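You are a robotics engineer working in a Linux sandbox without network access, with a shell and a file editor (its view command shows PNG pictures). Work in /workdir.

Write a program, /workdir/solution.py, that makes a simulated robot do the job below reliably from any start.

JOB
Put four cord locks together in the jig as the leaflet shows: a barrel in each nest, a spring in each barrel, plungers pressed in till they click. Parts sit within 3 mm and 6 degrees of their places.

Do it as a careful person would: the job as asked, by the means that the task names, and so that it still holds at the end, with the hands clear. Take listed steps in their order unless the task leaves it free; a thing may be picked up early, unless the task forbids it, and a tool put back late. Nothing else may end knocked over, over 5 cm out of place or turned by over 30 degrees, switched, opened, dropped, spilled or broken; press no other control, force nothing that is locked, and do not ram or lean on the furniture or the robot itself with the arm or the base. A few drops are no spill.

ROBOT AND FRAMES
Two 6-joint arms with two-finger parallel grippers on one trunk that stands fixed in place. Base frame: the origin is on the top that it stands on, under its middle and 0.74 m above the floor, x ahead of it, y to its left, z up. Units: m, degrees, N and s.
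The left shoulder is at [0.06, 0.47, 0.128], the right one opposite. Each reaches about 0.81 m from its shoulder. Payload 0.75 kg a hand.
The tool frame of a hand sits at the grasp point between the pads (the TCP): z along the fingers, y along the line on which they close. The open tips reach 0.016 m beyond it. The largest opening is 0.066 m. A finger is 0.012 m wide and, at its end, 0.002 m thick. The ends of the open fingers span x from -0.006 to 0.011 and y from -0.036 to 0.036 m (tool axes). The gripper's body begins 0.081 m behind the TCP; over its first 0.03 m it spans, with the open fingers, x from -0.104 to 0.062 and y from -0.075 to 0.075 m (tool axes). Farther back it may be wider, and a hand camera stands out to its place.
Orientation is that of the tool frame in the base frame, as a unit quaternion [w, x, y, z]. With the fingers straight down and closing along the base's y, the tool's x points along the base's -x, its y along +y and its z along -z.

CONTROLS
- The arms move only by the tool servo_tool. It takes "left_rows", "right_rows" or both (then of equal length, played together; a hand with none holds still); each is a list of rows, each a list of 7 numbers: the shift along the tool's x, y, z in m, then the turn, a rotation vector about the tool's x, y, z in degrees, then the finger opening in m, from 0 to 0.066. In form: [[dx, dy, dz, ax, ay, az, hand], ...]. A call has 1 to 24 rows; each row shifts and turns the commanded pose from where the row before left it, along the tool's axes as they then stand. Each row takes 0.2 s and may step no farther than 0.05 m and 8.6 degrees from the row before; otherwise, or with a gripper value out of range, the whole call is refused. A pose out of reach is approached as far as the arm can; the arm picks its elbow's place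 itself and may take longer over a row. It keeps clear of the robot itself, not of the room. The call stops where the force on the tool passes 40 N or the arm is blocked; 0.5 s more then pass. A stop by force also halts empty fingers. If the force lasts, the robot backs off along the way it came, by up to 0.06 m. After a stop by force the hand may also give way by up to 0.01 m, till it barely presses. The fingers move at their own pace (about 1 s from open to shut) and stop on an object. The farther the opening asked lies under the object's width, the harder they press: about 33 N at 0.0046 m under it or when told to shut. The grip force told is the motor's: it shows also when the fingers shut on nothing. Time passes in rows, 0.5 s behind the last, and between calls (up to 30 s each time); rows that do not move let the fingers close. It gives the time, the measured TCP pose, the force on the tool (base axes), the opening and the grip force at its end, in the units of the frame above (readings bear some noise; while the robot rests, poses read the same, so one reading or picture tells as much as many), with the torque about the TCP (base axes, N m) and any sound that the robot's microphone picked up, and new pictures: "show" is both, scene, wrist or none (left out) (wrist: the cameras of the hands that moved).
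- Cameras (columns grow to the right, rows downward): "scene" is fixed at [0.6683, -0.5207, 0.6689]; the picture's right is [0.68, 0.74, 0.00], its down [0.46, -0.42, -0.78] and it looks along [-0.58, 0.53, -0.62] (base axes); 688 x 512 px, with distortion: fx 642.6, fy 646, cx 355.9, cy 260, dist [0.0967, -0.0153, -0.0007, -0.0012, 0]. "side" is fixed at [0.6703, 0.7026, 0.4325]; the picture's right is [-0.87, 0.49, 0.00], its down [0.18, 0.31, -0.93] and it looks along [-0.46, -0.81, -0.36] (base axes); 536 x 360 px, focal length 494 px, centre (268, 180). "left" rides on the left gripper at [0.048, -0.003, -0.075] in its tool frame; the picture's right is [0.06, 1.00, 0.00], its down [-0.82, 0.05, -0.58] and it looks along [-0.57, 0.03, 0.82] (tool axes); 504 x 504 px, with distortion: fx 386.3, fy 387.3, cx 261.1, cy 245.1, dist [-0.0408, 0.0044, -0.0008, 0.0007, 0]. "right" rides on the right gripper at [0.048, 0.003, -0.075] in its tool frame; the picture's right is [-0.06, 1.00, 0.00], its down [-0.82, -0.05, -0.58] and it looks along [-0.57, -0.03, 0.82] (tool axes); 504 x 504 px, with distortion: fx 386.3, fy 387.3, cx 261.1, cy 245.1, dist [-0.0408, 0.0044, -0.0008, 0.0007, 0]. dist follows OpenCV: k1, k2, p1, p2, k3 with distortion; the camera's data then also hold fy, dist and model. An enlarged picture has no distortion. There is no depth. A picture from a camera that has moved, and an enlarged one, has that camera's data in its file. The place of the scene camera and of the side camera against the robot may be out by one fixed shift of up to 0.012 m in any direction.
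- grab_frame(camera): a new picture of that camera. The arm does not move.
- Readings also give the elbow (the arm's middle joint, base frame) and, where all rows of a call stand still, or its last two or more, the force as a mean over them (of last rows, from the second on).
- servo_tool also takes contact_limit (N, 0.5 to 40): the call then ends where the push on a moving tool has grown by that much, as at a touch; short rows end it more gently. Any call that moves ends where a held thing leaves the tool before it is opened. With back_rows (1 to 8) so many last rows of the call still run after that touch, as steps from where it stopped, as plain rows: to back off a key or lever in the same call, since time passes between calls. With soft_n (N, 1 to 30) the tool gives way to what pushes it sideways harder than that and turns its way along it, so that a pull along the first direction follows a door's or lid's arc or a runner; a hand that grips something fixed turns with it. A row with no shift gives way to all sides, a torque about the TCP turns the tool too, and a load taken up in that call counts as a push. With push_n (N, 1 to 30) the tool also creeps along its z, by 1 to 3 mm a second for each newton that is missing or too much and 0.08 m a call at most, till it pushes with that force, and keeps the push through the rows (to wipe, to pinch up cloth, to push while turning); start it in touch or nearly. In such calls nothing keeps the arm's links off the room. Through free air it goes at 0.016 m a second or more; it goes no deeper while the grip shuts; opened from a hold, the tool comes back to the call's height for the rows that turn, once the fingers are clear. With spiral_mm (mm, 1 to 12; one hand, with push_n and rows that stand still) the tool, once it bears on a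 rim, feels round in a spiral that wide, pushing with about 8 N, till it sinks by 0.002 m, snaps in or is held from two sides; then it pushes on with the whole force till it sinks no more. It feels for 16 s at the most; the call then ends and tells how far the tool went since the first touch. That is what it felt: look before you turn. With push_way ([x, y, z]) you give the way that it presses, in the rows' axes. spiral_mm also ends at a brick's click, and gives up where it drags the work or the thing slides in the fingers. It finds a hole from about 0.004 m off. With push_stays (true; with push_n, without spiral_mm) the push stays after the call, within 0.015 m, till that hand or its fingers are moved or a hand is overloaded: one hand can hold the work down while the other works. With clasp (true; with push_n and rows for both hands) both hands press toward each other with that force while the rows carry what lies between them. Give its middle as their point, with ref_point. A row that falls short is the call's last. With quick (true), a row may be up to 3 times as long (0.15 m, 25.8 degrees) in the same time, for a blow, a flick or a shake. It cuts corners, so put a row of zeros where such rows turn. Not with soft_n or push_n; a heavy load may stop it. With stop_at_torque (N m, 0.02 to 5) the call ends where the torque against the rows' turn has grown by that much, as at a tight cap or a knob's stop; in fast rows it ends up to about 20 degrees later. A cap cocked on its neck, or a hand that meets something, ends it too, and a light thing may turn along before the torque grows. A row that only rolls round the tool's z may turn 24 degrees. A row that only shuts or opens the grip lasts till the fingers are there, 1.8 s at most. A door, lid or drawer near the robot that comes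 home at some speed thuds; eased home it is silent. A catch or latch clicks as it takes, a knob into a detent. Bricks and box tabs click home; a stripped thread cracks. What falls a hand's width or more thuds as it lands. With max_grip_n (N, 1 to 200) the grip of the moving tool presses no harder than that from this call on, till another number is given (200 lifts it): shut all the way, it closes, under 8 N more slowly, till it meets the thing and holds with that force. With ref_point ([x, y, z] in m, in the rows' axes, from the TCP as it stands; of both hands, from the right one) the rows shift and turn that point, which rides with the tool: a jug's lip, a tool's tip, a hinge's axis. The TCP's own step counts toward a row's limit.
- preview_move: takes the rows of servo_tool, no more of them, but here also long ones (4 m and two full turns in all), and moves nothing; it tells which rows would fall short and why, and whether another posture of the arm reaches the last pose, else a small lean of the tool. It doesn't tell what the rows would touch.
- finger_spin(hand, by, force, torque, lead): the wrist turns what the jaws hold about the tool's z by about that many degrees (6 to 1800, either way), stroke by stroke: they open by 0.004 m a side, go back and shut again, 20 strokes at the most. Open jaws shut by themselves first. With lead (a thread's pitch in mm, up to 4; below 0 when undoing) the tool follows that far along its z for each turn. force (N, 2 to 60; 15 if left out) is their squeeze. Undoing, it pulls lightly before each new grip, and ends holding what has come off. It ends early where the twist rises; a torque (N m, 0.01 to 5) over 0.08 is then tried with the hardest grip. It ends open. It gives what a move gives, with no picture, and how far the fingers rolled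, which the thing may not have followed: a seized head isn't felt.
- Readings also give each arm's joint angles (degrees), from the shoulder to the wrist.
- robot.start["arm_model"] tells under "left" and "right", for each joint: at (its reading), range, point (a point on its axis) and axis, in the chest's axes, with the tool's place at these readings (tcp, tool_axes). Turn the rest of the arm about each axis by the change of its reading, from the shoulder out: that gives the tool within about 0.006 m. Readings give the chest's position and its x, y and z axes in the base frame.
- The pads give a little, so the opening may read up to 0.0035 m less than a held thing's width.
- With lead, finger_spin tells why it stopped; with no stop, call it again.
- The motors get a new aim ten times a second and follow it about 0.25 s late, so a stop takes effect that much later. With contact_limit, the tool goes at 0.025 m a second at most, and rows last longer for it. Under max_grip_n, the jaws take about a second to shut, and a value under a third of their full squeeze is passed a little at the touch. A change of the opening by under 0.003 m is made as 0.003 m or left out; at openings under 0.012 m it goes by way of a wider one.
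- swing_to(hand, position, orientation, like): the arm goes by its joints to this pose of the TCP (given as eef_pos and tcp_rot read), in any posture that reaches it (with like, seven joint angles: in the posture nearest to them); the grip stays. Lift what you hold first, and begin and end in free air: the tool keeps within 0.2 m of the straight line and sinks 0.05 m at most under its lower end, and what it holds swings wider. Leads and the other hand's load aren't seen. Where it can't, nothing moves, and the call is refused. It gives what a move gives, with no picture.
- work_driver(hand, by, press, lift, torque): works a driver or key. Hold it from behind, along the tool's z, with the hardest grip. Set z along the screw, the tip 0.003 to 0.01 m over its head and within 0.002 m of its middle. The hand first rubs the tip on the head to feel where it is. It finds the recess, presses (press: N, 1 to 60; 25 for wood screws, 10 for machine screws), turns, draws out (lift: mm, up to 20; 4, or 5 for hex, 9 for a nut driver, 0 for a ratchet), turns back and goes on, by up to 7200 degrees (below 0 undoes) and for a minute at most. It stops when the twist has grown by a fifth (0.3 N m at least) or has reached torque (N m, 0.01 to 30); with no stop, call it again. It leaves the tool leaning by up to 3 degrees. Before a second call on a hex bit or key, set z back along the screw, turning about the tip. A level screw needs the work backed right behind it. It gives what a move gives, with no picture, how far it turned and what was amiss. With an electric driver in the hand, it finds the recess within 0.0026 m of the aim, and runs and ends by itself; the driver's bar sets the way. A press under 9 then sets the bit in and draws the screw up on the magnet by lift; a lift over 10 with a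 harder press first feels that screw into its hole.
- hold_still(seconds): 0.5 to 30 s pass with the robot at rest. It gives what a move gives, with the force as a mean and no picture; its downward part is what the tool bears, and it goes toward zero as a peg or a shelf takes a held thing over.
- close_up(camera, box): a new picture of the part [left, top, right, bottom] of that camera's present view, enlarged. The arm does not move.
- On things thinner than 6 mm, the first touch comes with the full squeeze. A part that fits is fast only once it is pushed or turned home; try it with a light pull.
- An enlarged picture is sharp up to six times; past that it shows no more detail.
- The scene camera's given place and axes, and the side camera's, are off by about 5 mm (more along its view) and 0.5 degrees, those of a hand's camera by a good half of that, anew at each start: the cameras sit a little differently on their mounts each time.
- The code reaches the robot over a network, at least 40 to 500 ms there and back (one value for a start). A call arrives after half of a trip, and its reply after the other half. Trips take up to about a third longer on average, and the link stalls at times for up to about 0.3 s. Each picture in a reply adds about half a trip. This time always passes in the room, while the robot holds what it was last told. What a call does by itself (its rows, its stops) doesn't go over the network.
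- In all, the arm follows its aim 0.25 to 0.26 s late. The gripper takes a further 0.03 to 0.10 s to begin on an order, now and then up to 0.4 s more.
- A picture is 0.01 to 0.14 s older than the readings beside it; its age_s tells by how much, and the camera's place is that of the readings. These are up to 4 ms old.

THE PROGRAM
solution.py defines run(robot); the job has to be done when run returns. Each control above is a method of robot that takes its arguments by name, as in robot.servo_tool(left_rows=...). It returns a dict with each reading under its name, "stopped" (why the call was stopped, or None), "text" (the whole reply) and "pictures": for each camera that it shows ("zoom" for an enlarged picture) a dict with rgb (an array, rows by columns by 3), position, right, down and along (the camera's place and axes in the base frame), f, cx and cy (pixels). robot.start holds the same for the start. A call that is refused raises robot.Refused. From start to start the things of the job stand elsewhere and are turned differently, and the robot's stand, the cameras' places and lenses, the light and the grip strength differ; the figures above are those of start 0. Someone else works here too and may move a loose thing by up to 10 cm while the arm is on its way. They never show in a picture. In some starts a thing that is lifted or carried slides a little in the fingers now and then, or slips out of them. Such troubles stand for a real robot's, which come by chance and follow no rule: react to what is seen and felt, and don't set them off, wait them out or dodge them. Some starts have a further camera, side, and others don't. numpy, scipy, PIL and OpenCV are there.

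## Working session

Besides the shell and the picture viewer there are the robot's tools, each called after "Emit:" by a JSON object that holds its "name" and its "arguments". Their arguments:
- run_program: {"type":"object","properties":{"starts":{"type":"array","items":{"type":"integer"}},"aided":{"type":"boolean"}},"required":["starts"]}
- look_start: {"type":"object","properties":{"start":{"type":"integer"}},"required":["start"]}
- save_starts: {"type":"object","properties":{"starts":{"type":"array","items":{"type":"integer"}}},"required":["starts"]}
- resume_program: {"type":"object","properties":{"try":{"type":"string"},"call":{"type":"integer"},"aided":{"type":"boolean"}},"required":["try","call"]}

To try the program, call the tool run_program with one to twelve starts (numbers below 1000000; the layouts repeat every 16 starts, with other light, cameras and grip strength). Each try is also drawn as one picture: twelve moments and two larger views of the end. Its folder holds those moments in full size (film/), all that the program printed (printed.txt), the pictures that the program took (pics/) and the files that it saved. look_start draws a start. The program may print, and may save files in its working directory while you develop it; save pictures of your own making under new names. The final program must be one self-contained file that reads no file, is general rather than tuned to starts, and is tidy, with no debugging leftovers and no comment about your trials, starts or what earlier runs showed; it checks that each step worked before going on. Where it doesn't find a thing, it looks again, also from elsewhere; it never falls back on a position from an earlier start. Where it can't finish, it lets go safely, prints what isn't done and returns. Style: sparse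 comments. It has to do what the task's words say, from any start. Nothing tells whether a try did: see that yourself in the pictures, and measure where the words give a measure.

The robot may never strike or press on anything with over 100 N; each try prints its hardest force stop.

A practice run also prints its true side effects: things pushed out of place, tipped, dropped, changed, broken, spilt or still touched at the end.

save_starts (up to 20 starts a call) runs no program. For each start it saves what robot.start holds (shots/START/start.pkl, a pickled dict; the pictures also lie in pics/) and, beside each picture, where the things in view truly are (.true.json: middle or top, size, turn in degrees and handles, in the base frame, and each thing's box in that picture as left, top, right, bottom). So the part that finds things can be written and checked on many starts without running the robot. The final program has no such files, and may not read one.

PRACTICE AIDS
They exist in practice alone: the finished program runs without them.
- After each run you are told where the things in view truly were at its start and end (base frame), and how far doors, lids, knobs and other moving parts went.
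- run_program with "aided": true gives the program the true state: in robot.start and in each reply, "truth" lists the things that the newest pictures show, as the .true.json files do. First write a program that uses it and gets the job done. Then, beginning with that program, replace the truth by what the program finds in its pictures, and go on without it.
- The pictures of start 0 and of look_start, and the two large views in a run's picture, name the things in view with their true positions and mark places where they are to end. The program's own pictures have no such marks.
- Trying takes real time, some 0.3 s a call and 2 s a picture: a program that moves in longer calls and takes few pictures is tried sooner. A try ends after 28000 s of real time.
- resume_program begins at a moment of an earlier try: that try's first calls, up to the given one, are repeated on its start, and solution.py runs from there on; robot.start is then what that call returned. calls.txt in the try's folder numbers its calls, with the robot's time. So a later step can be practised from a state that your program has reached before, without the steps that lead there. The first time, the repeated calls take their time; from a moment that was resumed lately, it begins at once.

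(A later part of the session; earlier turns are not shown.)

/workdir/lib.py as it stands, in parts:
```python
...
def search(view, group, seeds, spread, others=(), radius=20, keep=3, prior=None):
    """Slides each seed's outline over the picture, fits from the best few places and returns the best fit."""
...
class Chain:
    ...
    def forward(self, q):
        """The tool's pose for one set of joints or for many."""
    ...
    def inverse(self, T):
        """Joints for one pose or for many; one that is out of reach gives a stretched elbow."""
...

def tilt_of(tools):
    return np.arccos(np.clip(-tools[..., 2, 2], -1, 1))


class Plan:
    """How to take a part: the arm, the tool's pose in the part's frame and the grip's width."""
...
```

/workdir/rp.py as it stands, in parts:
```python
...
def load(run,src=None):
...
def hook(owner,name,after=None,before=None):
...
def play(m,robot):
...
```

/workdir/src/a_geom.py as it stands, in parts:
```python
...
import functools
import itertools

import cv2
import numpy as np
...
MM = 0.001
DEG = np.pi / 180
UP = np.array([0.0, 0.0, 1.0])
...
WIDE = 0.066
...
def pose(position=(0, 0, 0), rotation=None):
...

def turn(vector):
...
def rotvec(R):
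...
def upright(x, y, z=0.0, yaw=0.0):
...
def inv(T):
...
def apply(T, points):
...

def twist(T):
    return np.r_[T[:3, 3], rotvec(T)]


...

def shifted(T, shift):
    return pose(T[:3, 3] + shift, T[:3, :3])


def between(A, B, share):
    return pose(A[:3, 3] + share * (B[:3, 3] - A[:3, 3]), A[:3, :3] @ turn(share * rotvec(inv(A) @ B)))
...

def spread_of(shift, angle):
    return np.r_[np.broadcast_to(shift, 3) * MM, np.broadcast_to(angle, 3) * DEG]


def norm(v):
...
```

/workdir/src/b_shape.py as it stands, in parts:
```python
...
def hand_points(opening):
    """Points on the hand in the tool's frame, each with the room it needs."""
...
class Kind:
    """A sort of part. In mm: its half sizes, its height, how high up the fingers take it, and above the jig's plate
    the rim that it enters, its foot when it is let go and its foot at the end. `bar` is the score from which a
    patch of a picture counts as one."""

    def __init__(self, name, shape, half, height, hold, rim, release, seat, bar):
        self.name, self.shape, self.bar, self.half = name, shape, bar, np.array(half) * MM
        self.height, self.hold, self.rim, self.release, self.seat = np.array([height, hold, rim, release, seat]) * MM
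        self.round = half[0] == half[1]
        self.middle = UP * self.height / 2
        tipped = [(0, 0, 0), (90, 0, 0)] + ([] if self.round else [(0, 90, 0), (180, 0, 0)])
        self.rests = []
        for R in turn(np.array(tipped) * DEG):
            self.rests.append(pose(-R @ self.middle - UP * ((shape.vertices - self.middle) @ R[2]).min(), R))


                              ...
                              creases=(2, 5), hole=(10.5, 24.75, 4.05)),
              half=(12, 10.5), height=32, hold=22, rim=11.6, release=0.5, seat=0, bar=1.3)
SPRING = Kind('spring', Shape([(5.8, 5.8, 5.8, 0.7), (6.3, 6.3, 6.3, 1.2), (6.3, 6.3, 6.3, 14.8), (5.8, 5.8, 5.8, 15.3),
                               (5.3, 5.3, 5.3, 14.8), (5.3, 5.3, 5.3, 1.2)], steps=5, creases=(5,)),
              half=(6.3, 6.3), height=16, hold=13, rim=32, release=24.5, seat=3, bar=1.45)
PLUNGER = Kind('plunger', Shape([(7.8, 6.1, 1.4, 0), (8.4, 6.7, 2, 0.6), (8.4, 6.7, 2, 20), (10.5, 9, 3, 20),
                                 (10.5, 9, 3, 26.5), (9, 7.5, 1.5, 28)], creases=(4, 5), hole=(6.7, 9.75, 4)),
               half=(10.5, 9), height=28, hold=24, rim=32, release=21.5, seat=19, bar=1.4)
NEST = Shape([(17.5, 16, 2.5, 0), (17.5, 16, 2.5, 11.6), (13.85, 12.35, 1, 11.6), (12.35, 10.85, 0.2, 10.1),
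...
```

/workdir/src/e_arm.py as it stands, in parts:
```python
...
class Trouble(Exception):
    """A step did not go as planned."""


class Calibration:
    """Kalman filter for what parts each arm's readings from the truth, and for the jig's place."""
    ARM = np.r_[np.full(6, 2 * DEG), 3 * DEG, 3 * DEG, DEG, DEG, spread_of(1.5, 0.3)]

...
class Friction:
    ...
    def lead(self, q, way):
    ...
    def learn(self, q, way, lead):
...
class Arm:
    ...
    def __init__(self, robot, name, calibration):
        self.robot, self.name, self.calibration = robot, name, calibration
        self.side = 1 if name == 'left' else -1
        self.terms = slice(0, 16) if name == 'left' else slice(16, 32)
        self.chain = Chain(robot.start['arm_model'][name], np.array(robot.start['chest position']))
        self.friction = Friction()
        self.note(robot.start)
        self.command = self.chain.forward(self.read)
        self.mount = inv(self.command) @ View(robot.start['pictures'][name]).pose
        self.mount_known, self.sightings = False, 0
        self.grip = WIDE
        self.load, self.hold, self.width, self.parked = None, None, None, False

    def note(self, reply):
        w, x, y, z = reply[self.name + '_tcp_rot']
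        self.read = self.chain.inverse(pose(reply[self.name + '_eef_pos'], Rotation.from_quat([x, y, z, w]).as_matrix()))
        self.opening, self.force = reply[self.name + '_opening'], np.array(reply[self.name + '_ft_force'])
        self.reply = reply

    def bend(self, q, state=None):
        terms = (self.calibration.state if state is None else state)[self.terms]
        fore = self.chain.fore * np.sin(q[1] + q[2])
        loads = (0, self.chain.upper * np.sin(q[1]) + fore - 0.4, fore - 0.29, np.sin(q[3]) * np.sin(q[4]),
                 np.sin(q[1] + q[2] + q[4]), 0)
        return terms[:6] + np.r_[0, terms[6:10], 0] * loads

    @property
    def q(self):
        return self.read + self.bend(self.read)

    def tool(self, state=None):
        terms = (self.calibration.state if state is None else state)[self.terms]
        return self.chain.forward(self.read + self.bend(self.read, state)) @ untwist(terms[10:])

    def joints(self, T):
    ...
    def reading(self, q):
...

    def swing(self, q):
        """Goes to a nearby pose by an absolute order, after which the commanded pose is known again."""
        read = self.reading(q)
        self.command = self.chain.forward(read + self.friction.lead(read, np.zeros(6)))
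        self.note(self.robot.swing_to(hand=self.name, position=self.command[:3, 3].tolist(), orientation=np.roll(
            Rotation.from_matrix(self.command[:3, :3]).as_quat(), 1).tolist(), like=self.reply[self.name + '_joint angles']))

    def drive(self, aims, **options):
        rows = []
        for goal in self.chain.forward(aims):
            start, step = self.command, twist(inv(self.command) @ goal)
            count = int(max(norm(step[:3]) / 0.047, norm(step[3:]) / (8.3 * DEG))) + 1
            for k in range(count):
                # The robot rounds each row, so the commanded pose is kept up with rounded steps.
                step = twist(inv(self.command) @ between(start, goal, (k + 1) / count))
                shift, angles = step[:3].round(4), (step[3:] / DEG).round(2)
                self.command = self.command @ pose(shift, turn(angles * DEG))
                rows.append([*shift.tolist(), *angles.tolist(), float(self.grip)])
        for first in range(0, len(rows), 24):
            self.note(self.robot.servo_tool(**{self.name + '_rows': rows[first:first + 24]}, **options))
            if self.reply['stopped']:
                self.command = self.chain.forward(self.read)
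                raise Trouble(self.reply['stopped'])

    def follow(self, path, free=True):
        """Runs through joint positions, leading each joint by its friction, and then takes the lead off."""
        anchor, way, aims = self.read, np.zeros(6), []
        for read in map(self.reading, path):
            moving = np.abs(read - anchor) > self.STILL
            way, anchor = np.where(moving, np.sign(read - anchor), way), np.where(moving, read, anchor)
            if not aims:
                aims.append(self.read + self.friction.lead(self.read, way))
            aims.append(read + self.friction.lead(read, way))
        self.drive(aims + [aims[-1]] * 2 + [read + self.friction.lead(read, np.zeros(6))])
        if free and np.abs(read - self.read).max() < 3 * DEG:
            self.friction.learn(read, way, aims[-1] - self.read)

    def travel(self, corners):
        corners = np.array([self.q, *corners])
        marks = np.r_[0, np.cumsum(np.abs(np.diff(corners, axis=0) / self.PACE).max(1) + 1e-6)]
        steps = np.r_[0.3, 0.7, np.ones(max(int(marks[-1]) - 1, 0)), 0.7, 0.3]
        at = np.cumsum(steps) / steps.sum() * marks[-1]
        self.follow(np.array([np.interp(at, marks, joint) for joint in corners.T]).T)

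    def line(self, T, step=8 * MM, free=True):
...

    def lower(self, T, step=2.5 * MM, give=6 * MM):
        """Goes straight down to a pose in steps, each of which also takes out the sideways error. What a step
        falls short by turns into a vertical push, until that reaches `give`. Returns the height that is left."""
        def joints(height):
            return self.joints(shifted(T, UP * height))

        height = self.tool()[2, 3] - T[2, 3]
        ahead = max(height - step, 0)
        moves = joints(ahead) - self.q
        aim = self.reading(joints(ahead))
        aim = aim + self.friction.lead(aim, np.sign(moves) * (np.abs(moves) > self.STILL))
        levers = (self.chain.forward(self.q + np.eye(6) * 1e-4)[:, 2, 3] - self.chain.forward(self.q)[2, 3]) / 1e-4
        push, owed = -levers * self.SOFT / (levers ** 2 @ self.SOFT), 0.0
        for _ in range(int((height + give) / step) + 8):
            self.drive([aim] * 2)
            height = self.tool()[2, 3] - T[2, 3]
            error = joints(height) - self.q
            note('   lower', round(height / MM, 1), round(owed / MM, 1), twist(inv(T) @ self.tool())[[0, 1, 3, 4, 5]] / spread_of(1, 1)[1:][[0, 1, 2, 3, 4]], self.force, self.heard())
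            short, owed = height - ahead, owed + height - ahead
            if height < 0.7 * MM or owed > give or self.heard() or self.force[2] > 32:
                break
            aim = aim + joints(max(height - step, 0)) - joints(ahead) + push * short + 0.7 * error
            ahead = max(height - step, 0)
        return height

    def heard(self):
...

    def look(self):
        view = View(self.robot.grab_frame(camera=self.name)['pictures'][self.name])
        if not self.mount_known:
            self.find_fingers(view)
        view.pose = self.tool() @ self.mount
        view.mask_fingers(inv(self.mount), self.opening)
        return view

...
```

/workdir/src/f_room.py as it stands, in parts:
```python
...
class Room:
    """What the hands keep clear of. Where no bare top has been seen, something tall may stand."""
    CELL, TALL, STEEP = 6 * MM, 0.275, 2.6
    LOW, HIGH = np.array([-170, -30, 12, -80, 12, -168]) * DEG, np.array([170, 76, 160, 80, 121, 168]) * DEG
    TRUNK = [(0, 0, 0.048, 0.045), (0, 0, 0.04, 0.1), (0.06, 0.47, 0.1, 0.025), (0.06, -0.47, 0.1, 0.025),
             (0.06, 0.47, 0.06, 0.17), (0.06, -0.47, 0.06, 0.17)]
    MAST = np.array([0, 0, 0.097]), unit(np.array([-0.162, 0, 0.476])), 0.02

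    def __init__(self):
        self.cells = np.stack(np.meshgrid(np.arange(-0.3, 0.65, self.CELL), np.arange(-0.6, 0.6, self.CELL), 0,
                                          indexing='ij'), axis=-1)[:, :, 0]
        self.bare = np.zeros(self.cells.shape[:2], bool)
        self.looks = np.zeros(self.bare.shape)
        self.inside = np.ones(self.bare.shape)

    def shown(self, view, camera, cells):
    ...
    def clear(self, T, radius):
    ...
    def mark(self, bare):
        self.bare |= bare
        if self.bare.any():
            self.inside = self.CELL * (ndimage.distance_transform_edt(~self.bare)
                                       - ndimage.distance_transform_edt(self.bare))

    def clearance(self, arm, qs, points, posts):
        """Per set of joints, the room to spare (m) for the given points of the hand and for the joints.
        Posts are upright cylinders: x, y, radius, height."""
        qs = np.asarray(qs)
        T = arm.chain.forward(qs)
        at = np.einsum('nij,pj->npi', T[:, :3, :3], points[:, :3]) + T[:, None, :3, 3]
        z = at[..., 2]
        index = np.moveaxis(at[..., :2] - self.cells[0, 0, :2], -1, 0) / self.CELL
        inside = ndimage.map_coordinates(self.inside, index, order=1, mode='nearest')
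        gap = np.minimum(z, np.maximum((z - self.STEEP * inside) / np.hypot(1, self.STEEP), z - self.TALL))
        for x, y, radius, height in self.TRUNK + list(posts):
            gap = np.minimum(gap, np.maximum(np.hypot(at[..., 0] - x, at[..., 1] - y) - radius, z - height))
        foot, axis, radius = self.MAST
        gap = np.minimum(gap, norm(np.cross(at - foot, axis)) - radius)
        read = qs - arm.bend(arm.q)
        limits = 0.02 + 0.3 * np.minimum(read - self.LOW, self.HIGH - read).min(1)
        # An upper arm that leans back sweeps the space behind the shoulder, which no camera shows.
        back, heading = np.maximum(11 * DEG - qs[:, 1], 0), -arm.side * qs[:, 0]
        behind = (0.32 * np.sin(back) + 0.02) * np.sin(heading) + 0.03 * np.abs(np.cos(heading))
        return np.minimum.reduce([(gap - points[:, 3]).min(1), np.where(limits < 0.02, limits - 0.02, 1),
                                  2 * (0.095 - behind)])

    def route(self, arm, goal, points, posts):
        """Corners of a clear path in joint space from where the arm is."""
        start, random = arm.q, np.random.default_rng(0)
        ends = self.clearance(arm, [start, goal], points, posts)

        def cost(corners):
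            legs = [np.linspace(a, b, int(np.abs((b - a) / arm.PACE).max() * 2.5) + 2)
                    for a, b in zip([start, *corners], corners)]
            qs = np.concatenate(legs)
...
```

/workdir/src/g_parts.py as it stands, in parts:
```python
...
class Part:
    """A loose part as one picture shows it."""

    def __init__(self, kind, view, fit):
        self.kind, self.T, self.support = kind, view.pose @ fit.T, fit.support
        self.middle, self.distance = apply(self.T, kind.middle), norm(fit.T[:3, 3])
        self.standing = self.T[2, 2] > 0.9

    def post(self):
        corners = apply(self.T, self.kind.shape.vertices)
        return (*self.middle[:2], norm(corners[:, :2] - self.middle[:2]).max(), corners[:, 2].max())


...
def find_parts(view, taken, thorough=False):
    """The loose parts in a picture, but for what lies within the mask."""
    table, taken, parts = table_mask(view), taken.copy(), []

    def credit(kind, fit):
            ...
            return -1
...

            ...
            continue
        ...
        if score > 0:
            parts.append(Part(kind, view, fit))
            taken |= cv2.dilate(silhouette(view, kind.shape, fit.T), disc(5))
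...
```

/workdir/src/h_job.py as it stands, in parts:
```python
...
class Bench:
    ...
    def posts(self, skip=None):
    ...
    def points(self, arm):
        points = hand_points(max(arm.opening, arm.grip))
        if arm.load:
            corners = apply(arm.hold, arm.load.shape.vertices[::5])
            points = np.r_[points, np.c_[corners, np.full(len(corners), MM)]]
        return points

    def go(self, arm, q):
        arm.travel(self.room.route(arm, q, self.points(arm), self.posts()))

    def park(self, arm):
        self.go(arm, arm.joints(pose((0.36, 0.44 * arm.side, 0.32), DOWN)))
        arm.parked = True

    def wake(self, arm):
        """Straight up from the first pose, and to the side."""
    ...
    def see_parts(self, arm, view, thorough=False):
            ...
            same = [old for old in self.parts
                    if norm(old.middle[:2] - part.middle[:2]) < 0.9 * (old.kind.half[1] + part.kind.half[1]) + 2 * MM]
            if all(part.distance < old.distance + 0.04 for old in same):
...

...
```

View /workdir/tmp/o.png

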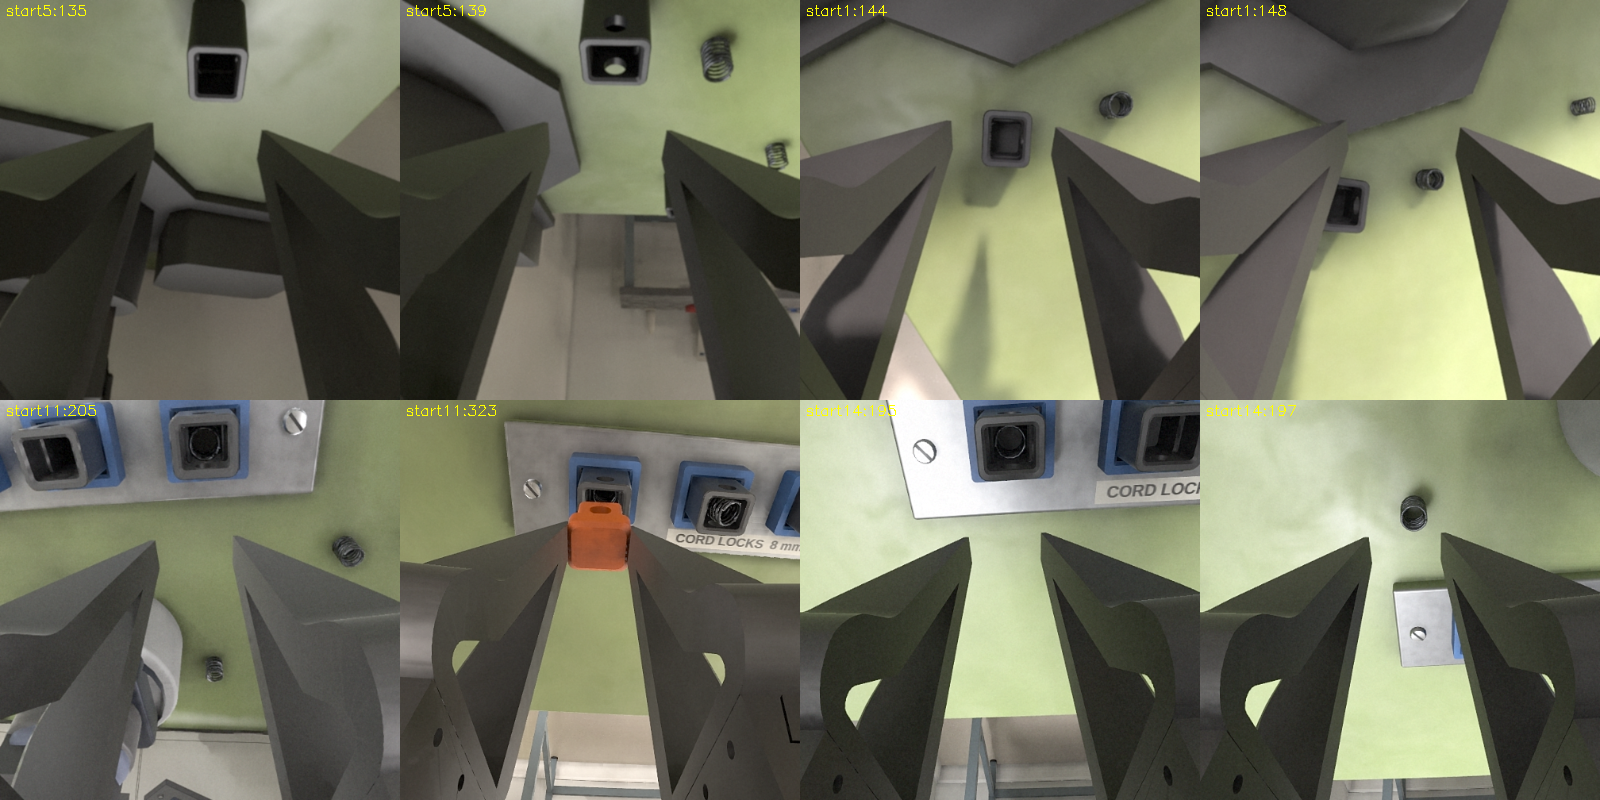

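```bash
cd /workdir && cp -r src src_v011 && python3 - <<'E'
def edit(p, pairs):
    s=open(p).read()
    for a,b in pairs:
        assert s.count(a)==1,(p,a,s.count(a))
        s=s.replace(a,b)
    open(p,'w').write(s)

edit('src/a_geom.py',[("""def twist(T):""","""def carried(poses, points):
    return points[..., :3] @ np.swapaxes(poses[:, :3, :3], 1, 2) + poses[:, None, :3, 3]


def twist(T):"""),
("""def shifted(T, shift):
    return pose(T[:3, 3] + shift, T[:3, :3])
""","""def shifted(T, shift):
    T = T.copy()
    T[..., :3, 3] += shift
    return T
"""),
("""def spread_of(""","""def tilt_of(tools):
    return np.arccos(np.clip(-tools[..., 2, 2], -1, 1))


def spread_of(""")])

edit('src/b_shape.py',[('''    """A sort of part. In mm: its half sizes, its height, how high up the fingers take it, and above the jig's plate
    the rim that it enters, its foot when it is let go and its foot at the end. `bar` is the score from which a
    patch of a picture counts as one."""

    def __init__(self, name, shape, half, height, hold, rim, release, seat, bar):
        self.name, self.shape, self.bar, self.half = name, shape, bar, np.array(half) * MM
''','''    """A sort of part. In mm: the half sizes of its head and its foot, its height, how high up the fingers take it,
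    and above the jig's plate the rim that it enters, its foot when it is let go and its foot at the end.
    `bar` is the score from which a patch of a picture counts as one; `lie` is its lean when it has fallen over."""

    def __init__(self, name, shape, head, foot, height, hold, rim, release, seat, bar, lie=90):
        self.name, self.shape, self.bar, self.head, self.foot = name, shape, bar, np.array(head) * MM, np.array(foot) * MM
'''),
("self.round = half[0] == half[1]","self.round = head[0] == head[1]"),
("""        tipped = [(0, 0, 0), (90, 0, 0)] + ([] if self.round else [(0, 90, 0), (180, 0, 0)])
""","""        self.corners = np.array([(x * half[0], y * half[1], z, MM) for half, z in ((self.foot, 0), (self.head, self.height))
                                 for x in (-1, 1) for y in (-1, 1)])
        tipped = [(0, 0, 0), (lie, 0, 0)] + ([] if self.round else [(0, lie, 0), (180, 0, 0)])
"""),
("half=(12, 10.5), height=32","head=(12, 10.5), foot=(12, 10.5), height=32"),
("half=(6.3, 6.3), height=16","head=(6.3, 6.3), foot=(6.3, 6.3), height=16"),
("half=(10.5, 9), height=28, hold=24, rim=32, release=21.5, seat=19, bar=1.4)","head=(10.5, 9), foot=(8.4, 6.7), height=28, hold=24, rim=32, release=21.5, seat=19, bar=1.4, lie=84)"),
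])

s=open('src/e_arm.py').read()
a=s.index("    def bend(self"); b=s.index("    @property")
s=s[:a]+'''    def bend(self, q, state=None):
        """What each joint truly stands at beyond its reading: an offset and a sag under load."""
        terms = (self.calibration.state if state is None else state)[self.terms]
        _, lean, elbow, roll, pitch, _ = np.asarray(q).T
        fore = self.chain.fore * np.sin(lean + elbow)
        loads = (0 * lean, self.chain.upper * np.sin(lean) + fore - 0.4, fore - 0.29, np.sin(roll) * np.sin(pitch),
                 np.sin(lean + elbow + pitch), 0 * lean)
        return terms[:6] + np.r_[0, terms[6:10], 0] * np.transpose(loads)

'''+s[b:]
a=s.index("    def swing(self"); b=s.index("    def follow(")
s=s[:a]+'''    def swing(self, q):
        """Goes to a nearby pose by an absolute order, after which the commanded pose is known again."""
        read = self.reading(q)
        goal = self.chain.forward(read + self.friction.lead(read, np.zeros(6)))
        try:
            self.take(self.robot.swing_to(hand=self.name, position=goal[:3, 3].tolist(), orientation=np.roll(
                Rotation.from_matrix(goal[:3, :3]).as_quat(), 1).tolist(), like=self.reply[self.name + '_joint angles']))
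        except self.robot.Refused as refusal:
            raise Trouble(str(refusal)) from None
        self.command, self.astray = goal, False
        self.check()

    def check(self):
        cut_short = 'out of reach' in self.reply['text']
        if cut_short or self.reply['stopped']:
            self.command, self.astray = self.chain.forward(self.read), True
            if cut_short or 'blocked' in self.reply['stopped']:
                self.barred.append(self.q)
            raise Trouble(self.reply['stopped'] or 'the %s hand fell short' % self.name)

    def drive(self, aims):
        rows, poses = [], [self.command]
        for goal in self.chain.forward(aims):
            start, step = poses[-1], twist(inv(poses[-1]) @ goal)
            count = int(max(norm(step[:3]) / 0.047, norm(step[3:]) / (8.3 * DEG))) + 1
            for k in range(count):
                # The robot rounds each row, so the commanded pose is kept up with rounded steps.
                step = twist(inv(poses[-1]) @ between(start, goal, (k + 1) / count))
                shift, angles = step[:3].round(4), (step[3:] / DEG).round(2)
                poses.append(poses[-1] @ pose(shift, turn(angles * DEG)))
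                rows.append([*shift.tolist(), *angles.tolist(), float(self.grip)])
        for first in range(0, len(rows), 24):
            order = {self.name + '_rows': rows[first:first + 24]}
            short = len(rows) > 4 and re.search(r'fall short: rows? (\\d+)', self.robot.preview_move(**order)['text'])
            if short:
                read = self.chain.inverse(poses[first + int(short[1])])
                self.barred.append(read + self.bend(read))
                raise Barred('the %s hand would fall short' % self.name)
            self.take(self.robot.servo_tool(**order))
            self.command = poses[min(first + 24, len(rows))]
            self.check()

'''+s[b:]
a=s.index("        if free and np.abs(read"); b=s.index("    def travel(")
s=s[:a]+'''        if np.abs(read - self.read).max() > 4 * DEG:
            self.astray = True
            raise Trouble('the %s arm is not where it was sent' % self.name)
        if free:
            self.friction.learn(read, way, aims[-1] - self.read)

'''+s[b:]
a=s.index("    def lower("); b=s.index("    def look(")
s=s[:a]+'''    def lower(self, T, way=UP, touch=0.0, step=2.5 * MM, give=7 * MM):
        """Comes down to a pose from the given direction, in steps that each make up for the last one's error.
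        Nearer than `touch`, what a step falls short by turns into a push, until that reaches `give` or a click
        is heard. Returns the distance that is left."""
        def joints(distance):
            return self.joints(shifted(T, way * distance))

        def remaining():
            return (self.tool() - T)[:3, 3] @ way

        if self.way_out is None:
            self.way_out = self.tool()
        left, clicks, owed = remaining(), self.clicks, 0.0
        ahead = max(left - step, 0)
        moves, aim = joints(ahead) - self.q, self.reading(joints(ahead))
        aim = aim + self.friction.lead(aim, np.sign(moves) * (np.abs(moves) > self.STILL))
        levers = (self.chain.forward(self.q + np.eye(6) * 1e-4) - self.chain.forward(self.q))[:, :3, 3] @ way / 1e-4
        push = -levers * self.SOFT / (levers ** 2 @ self.SOFT)
        for _ in range(int((left + give) / step) + 12):
            self.drive([aim] * 2)
            was, left = left, remaining()
            short = left - ahead
            owed = 0 if left < touch <= was else max(owed + short, 0)
            note('   lower', round(left / MM, 1), round(owed / MM, 1), (self.tool() - shifted(T, way * left))[:2, 3] / MM, norm(rotvec(inv(T) @ self.tool())) / DEG, self.force)
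            stuck = owed > (give if left < touch else 14 * MM) and short > step / 2
            if left < 0.7 * MM or stuck or self.clicks > clicks or self.force[2] > 34:
                break
            if left < touch and short > 0:
                aim = aim + joints(max(left - step, 0)) - joints(ahead) + push * short + 0.7 * (joints(left) - self.q)
            else:
                aim = aim + joints(max(left - step, 0)) - self.q
            ahead = max(left - step, 0)
        return left

    def relax(self):
        self.drive([self.read + self.friction.lead(self.read, np.zeros(6))] * 2)

    def back_out(self):
        """Returns to where the last descent began."""
        if self.way_out is not None:
            self.line(self.way_out, free=False)
            self.way_out = None

    def set_fingers(self, opening):
        self.grip = opening
        self.drive([self.chain.inverse(self.command)] * 2)

'''+s[b:]
s=s.replace('''    """A step did not go as planned."""
''','''    """A step did not go as planned."""


class Barred(Trouble):
    """The robot would not go that way."""
''')
s=s.replace("""        self.note(robot.start)
""","""        self.clicks, self.barred, self.astray, self.way_out = 0, [], False, None
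        self.take(robot.start)
""").replace("    def note(self, reply):","    def take(self, reply):").replace("""        self.reply = reply
""","""        self.reply = reply
        self.clicks += bool(re.search(r'heard:.*(snap|click)', reply.get('text', '')))
""")
open('src/e_arm.py','w').write(s)
edit('src/a_geom.py',[("import itertools\n","import itertools\nimport re\n")])

s=open('src/f_room.py').read()
a=s.index("    def clearance("); b=s.index("    def route(")
s=s[:a]+'''    def depth(self, spots):
        """How far inside the unseen part of the top each spot lies; below 0 on bare top."""
        index = np.moveaxis(spots[..., :2] - self.cells[0, 0, :2], -1, 0) / self.CELL
        return ndimage.map_coordinates(self.inside, index, order=1, mode='nearest')

    def clearance(self, arm, qs, points, posts):
        """Per set of joints, the room to spare (m) for the given points of the hand and for the joints.
        Posts are upright cylinders: x, y, radius, height."""
        qs = np.asarray(qs)
        at = carried(arm.chain.forward(qs), points)
        x, y, z = np.moveaxis(at, -1, 0)
        # Something tall, like the leaflet, leans away from the robot; its sides are upright.
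        foot = np.stack([x - np.sign(x - arm.chain.shoulder[0]) * z / self.STEEP, y], axis=-1)
        gap = np.minimum(z, np.maximum(-np.minimum(self.depth(at), self.depth(foot)), z - self.TALL))
        for *middle, radius, height in self.TRUNK + list(posts):
            gap = np.minimum(gap, np.maximum(np.hypot(x - middle[0], y - middle[1]) - radius, z - height))
        base, axis, radius = self.MAST
        gap = np.minimum(gap, norm(np.cross(at - base, axis)) - radius)
        read = qs - arm.bend(qs)
        spread = carried(arm.chain.forward(read), self.OPEN_HAND) * (1, arm.side, 1)
        own = norm(spread[:, :, None] - self.BALLS[:, :3]) - self.BALLS[:, 3] - self.OPEN_HAND[:, 3:]
        limits = np.minimum(read - self.LOW, self.HIGH - read).min(1)
        for q in arm.barred:
            limits = np.minimum(limits, np.abs(qs - q).max(1) - 3 * DEG)
        # An upper arm that leans back sweeps the space behind the shoulder, which no camera shows.
        back, heading = np.maximum(11 * DEG - qs[:, 1], 0), -arm.side * qs[:, 0]
        behind = (0.32 * np.sin(back) + 0.02) * np.sin(heading) + 0.03 * np.abs(np.cos(heading))
        return np.minimum.reduce([(gap - points[..., 3]).min(1), own.min((1, 2)), np.where(limits < 0, 0.3 * limits, 1),
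                                  self.BEHIND - behind])

'''+s[b:]
s=s.replace("CELL, TALL, STEEP = 6 * MM, 0.275, 2.6","CELL, TALL, STEEP, BEHIND = 6 * MM, 0.275, 3.5, 0.095")
s=s.replace("""    MAST = np.array""","""    # The robot keeps its hand, taken as wide open, out of these balls round the arm's foot.
    BALLS, OPEN_HAND = np.array([(0.042, 0.428, 0.063, 0.074), (0.105, 0.43, 0.06, 0.061)]), hand_points(WIDE)
    MAST = np.array""")
s=s.replace("""        self.inside = np.ones(self.bare.shape)
""","""        for x, y, radius, _ in self.TRUNK:
            self.clear(upright(x, y), 1.5 * radius)
""").replace("""        if self.bare.any():
            self.inside = self.CELL * (ndimage.distance_transform_edt(~self.bare)
                                       - ndimage.distance_transform_edt(self.bare))
""","""        self.inside = self.CELL * (ndimage.distance_transform_edt(~self.bare) - ndimage.distance_transform_edt(self.bare))
""")
open('src/f_room.py','w').write(s)

edit('src/g_parts.py',[('''    """A loose part as one picture shows it."""

    def __init__(self, kind, view, fit):
        self.kind, self.T, self.support = kind, view.pose @ fit.T, fit.support
        self.middle, self.distance = apply(self.T, kind.middle), norm(fit.T[:3, 3])
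''','''    """A loose part, and from how far it was seen."""

    def __init__(self, kind, T, distance):
        self.kind, self.T, self.distance, self.middle = kind, T, distance, apply(T, kind.middle)
'''),
("parts.append(Part(kind, view, fit))","parts.append(Part(kind, view.pose @ fit.T, norm(fit.T[:3, 3])))")])
edit('src/h_job.py',[("old.kind.half[1] + part.kind.half[1]","old.kind.head[1] + part.kind.head[1]"),
("""        if arm.load:
            corners = apply(arm.hold, arm.load.shape.vertices[::5])
            points = np.r_[points, np.c_[corners, np.full(len(corners), MM)]]
        return points

    def go(self, arm, q):
        arm.travel(self.room.route(arm, q, self.points(arm), self.posts()))
""","""        if arm.load:
            points = np.r_[points, np.c_[apply(arm.hold, arm.load.corners[:, :3]), arm.load.corners[:, 3]]]
        return points

    def go(self, arm, q):
        for _ in range(4):
            try:
                return arm.travel(self.room.route(arm, q, self.points(arm), self.posts()))
            except Barred:
                if np.abs(arm.barred[-1] - q).max() < 3 * DEG:
                    break
        raise Trouble('the %s arm cannot get there' % arm.name)
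""")])
E
cat > tmp/wall.py <<'E'
from rp import *
m,robot=load('011_start14'); m.note=lambda *a:None; robot.log=robot.log[:238]
def after(r,s,*a,**k):
    if robot.n in (233,235,236):
        q=s.q; back,heading=max(11*m.DEG-q[1],0),-s.side*q[0]
        print(robot.n,q/m.DEG,s.bend(s.read)/m.DEG,(0.32*np.sin(back)+0.02)*np.sin(heading)+0.03*abs(np.cos(heading)))
hook(m.Arm,'note',after=after); play(m,robot)
E
./py tmp/wall.py
```

```text
233 [109.41  -0.82 123.81  -0.27  56.85  20.28] [-0.36 -0.21  0.37  0.66  0.76 -3.58] 0.09067640713393633
235 [109.35  -3.48 119.54  -0.29  63.38  20.22] [-0.36 -0.21  0.37  0.66  0.76 -3.58] 0.104329126979011
236 [ 94.96  -1.92 122.6   -1.9   63.44 105.39] [-0.36 -0.21  0.37  0.66  0.78 -3.58] 0.09382694413013427
END log ends
```

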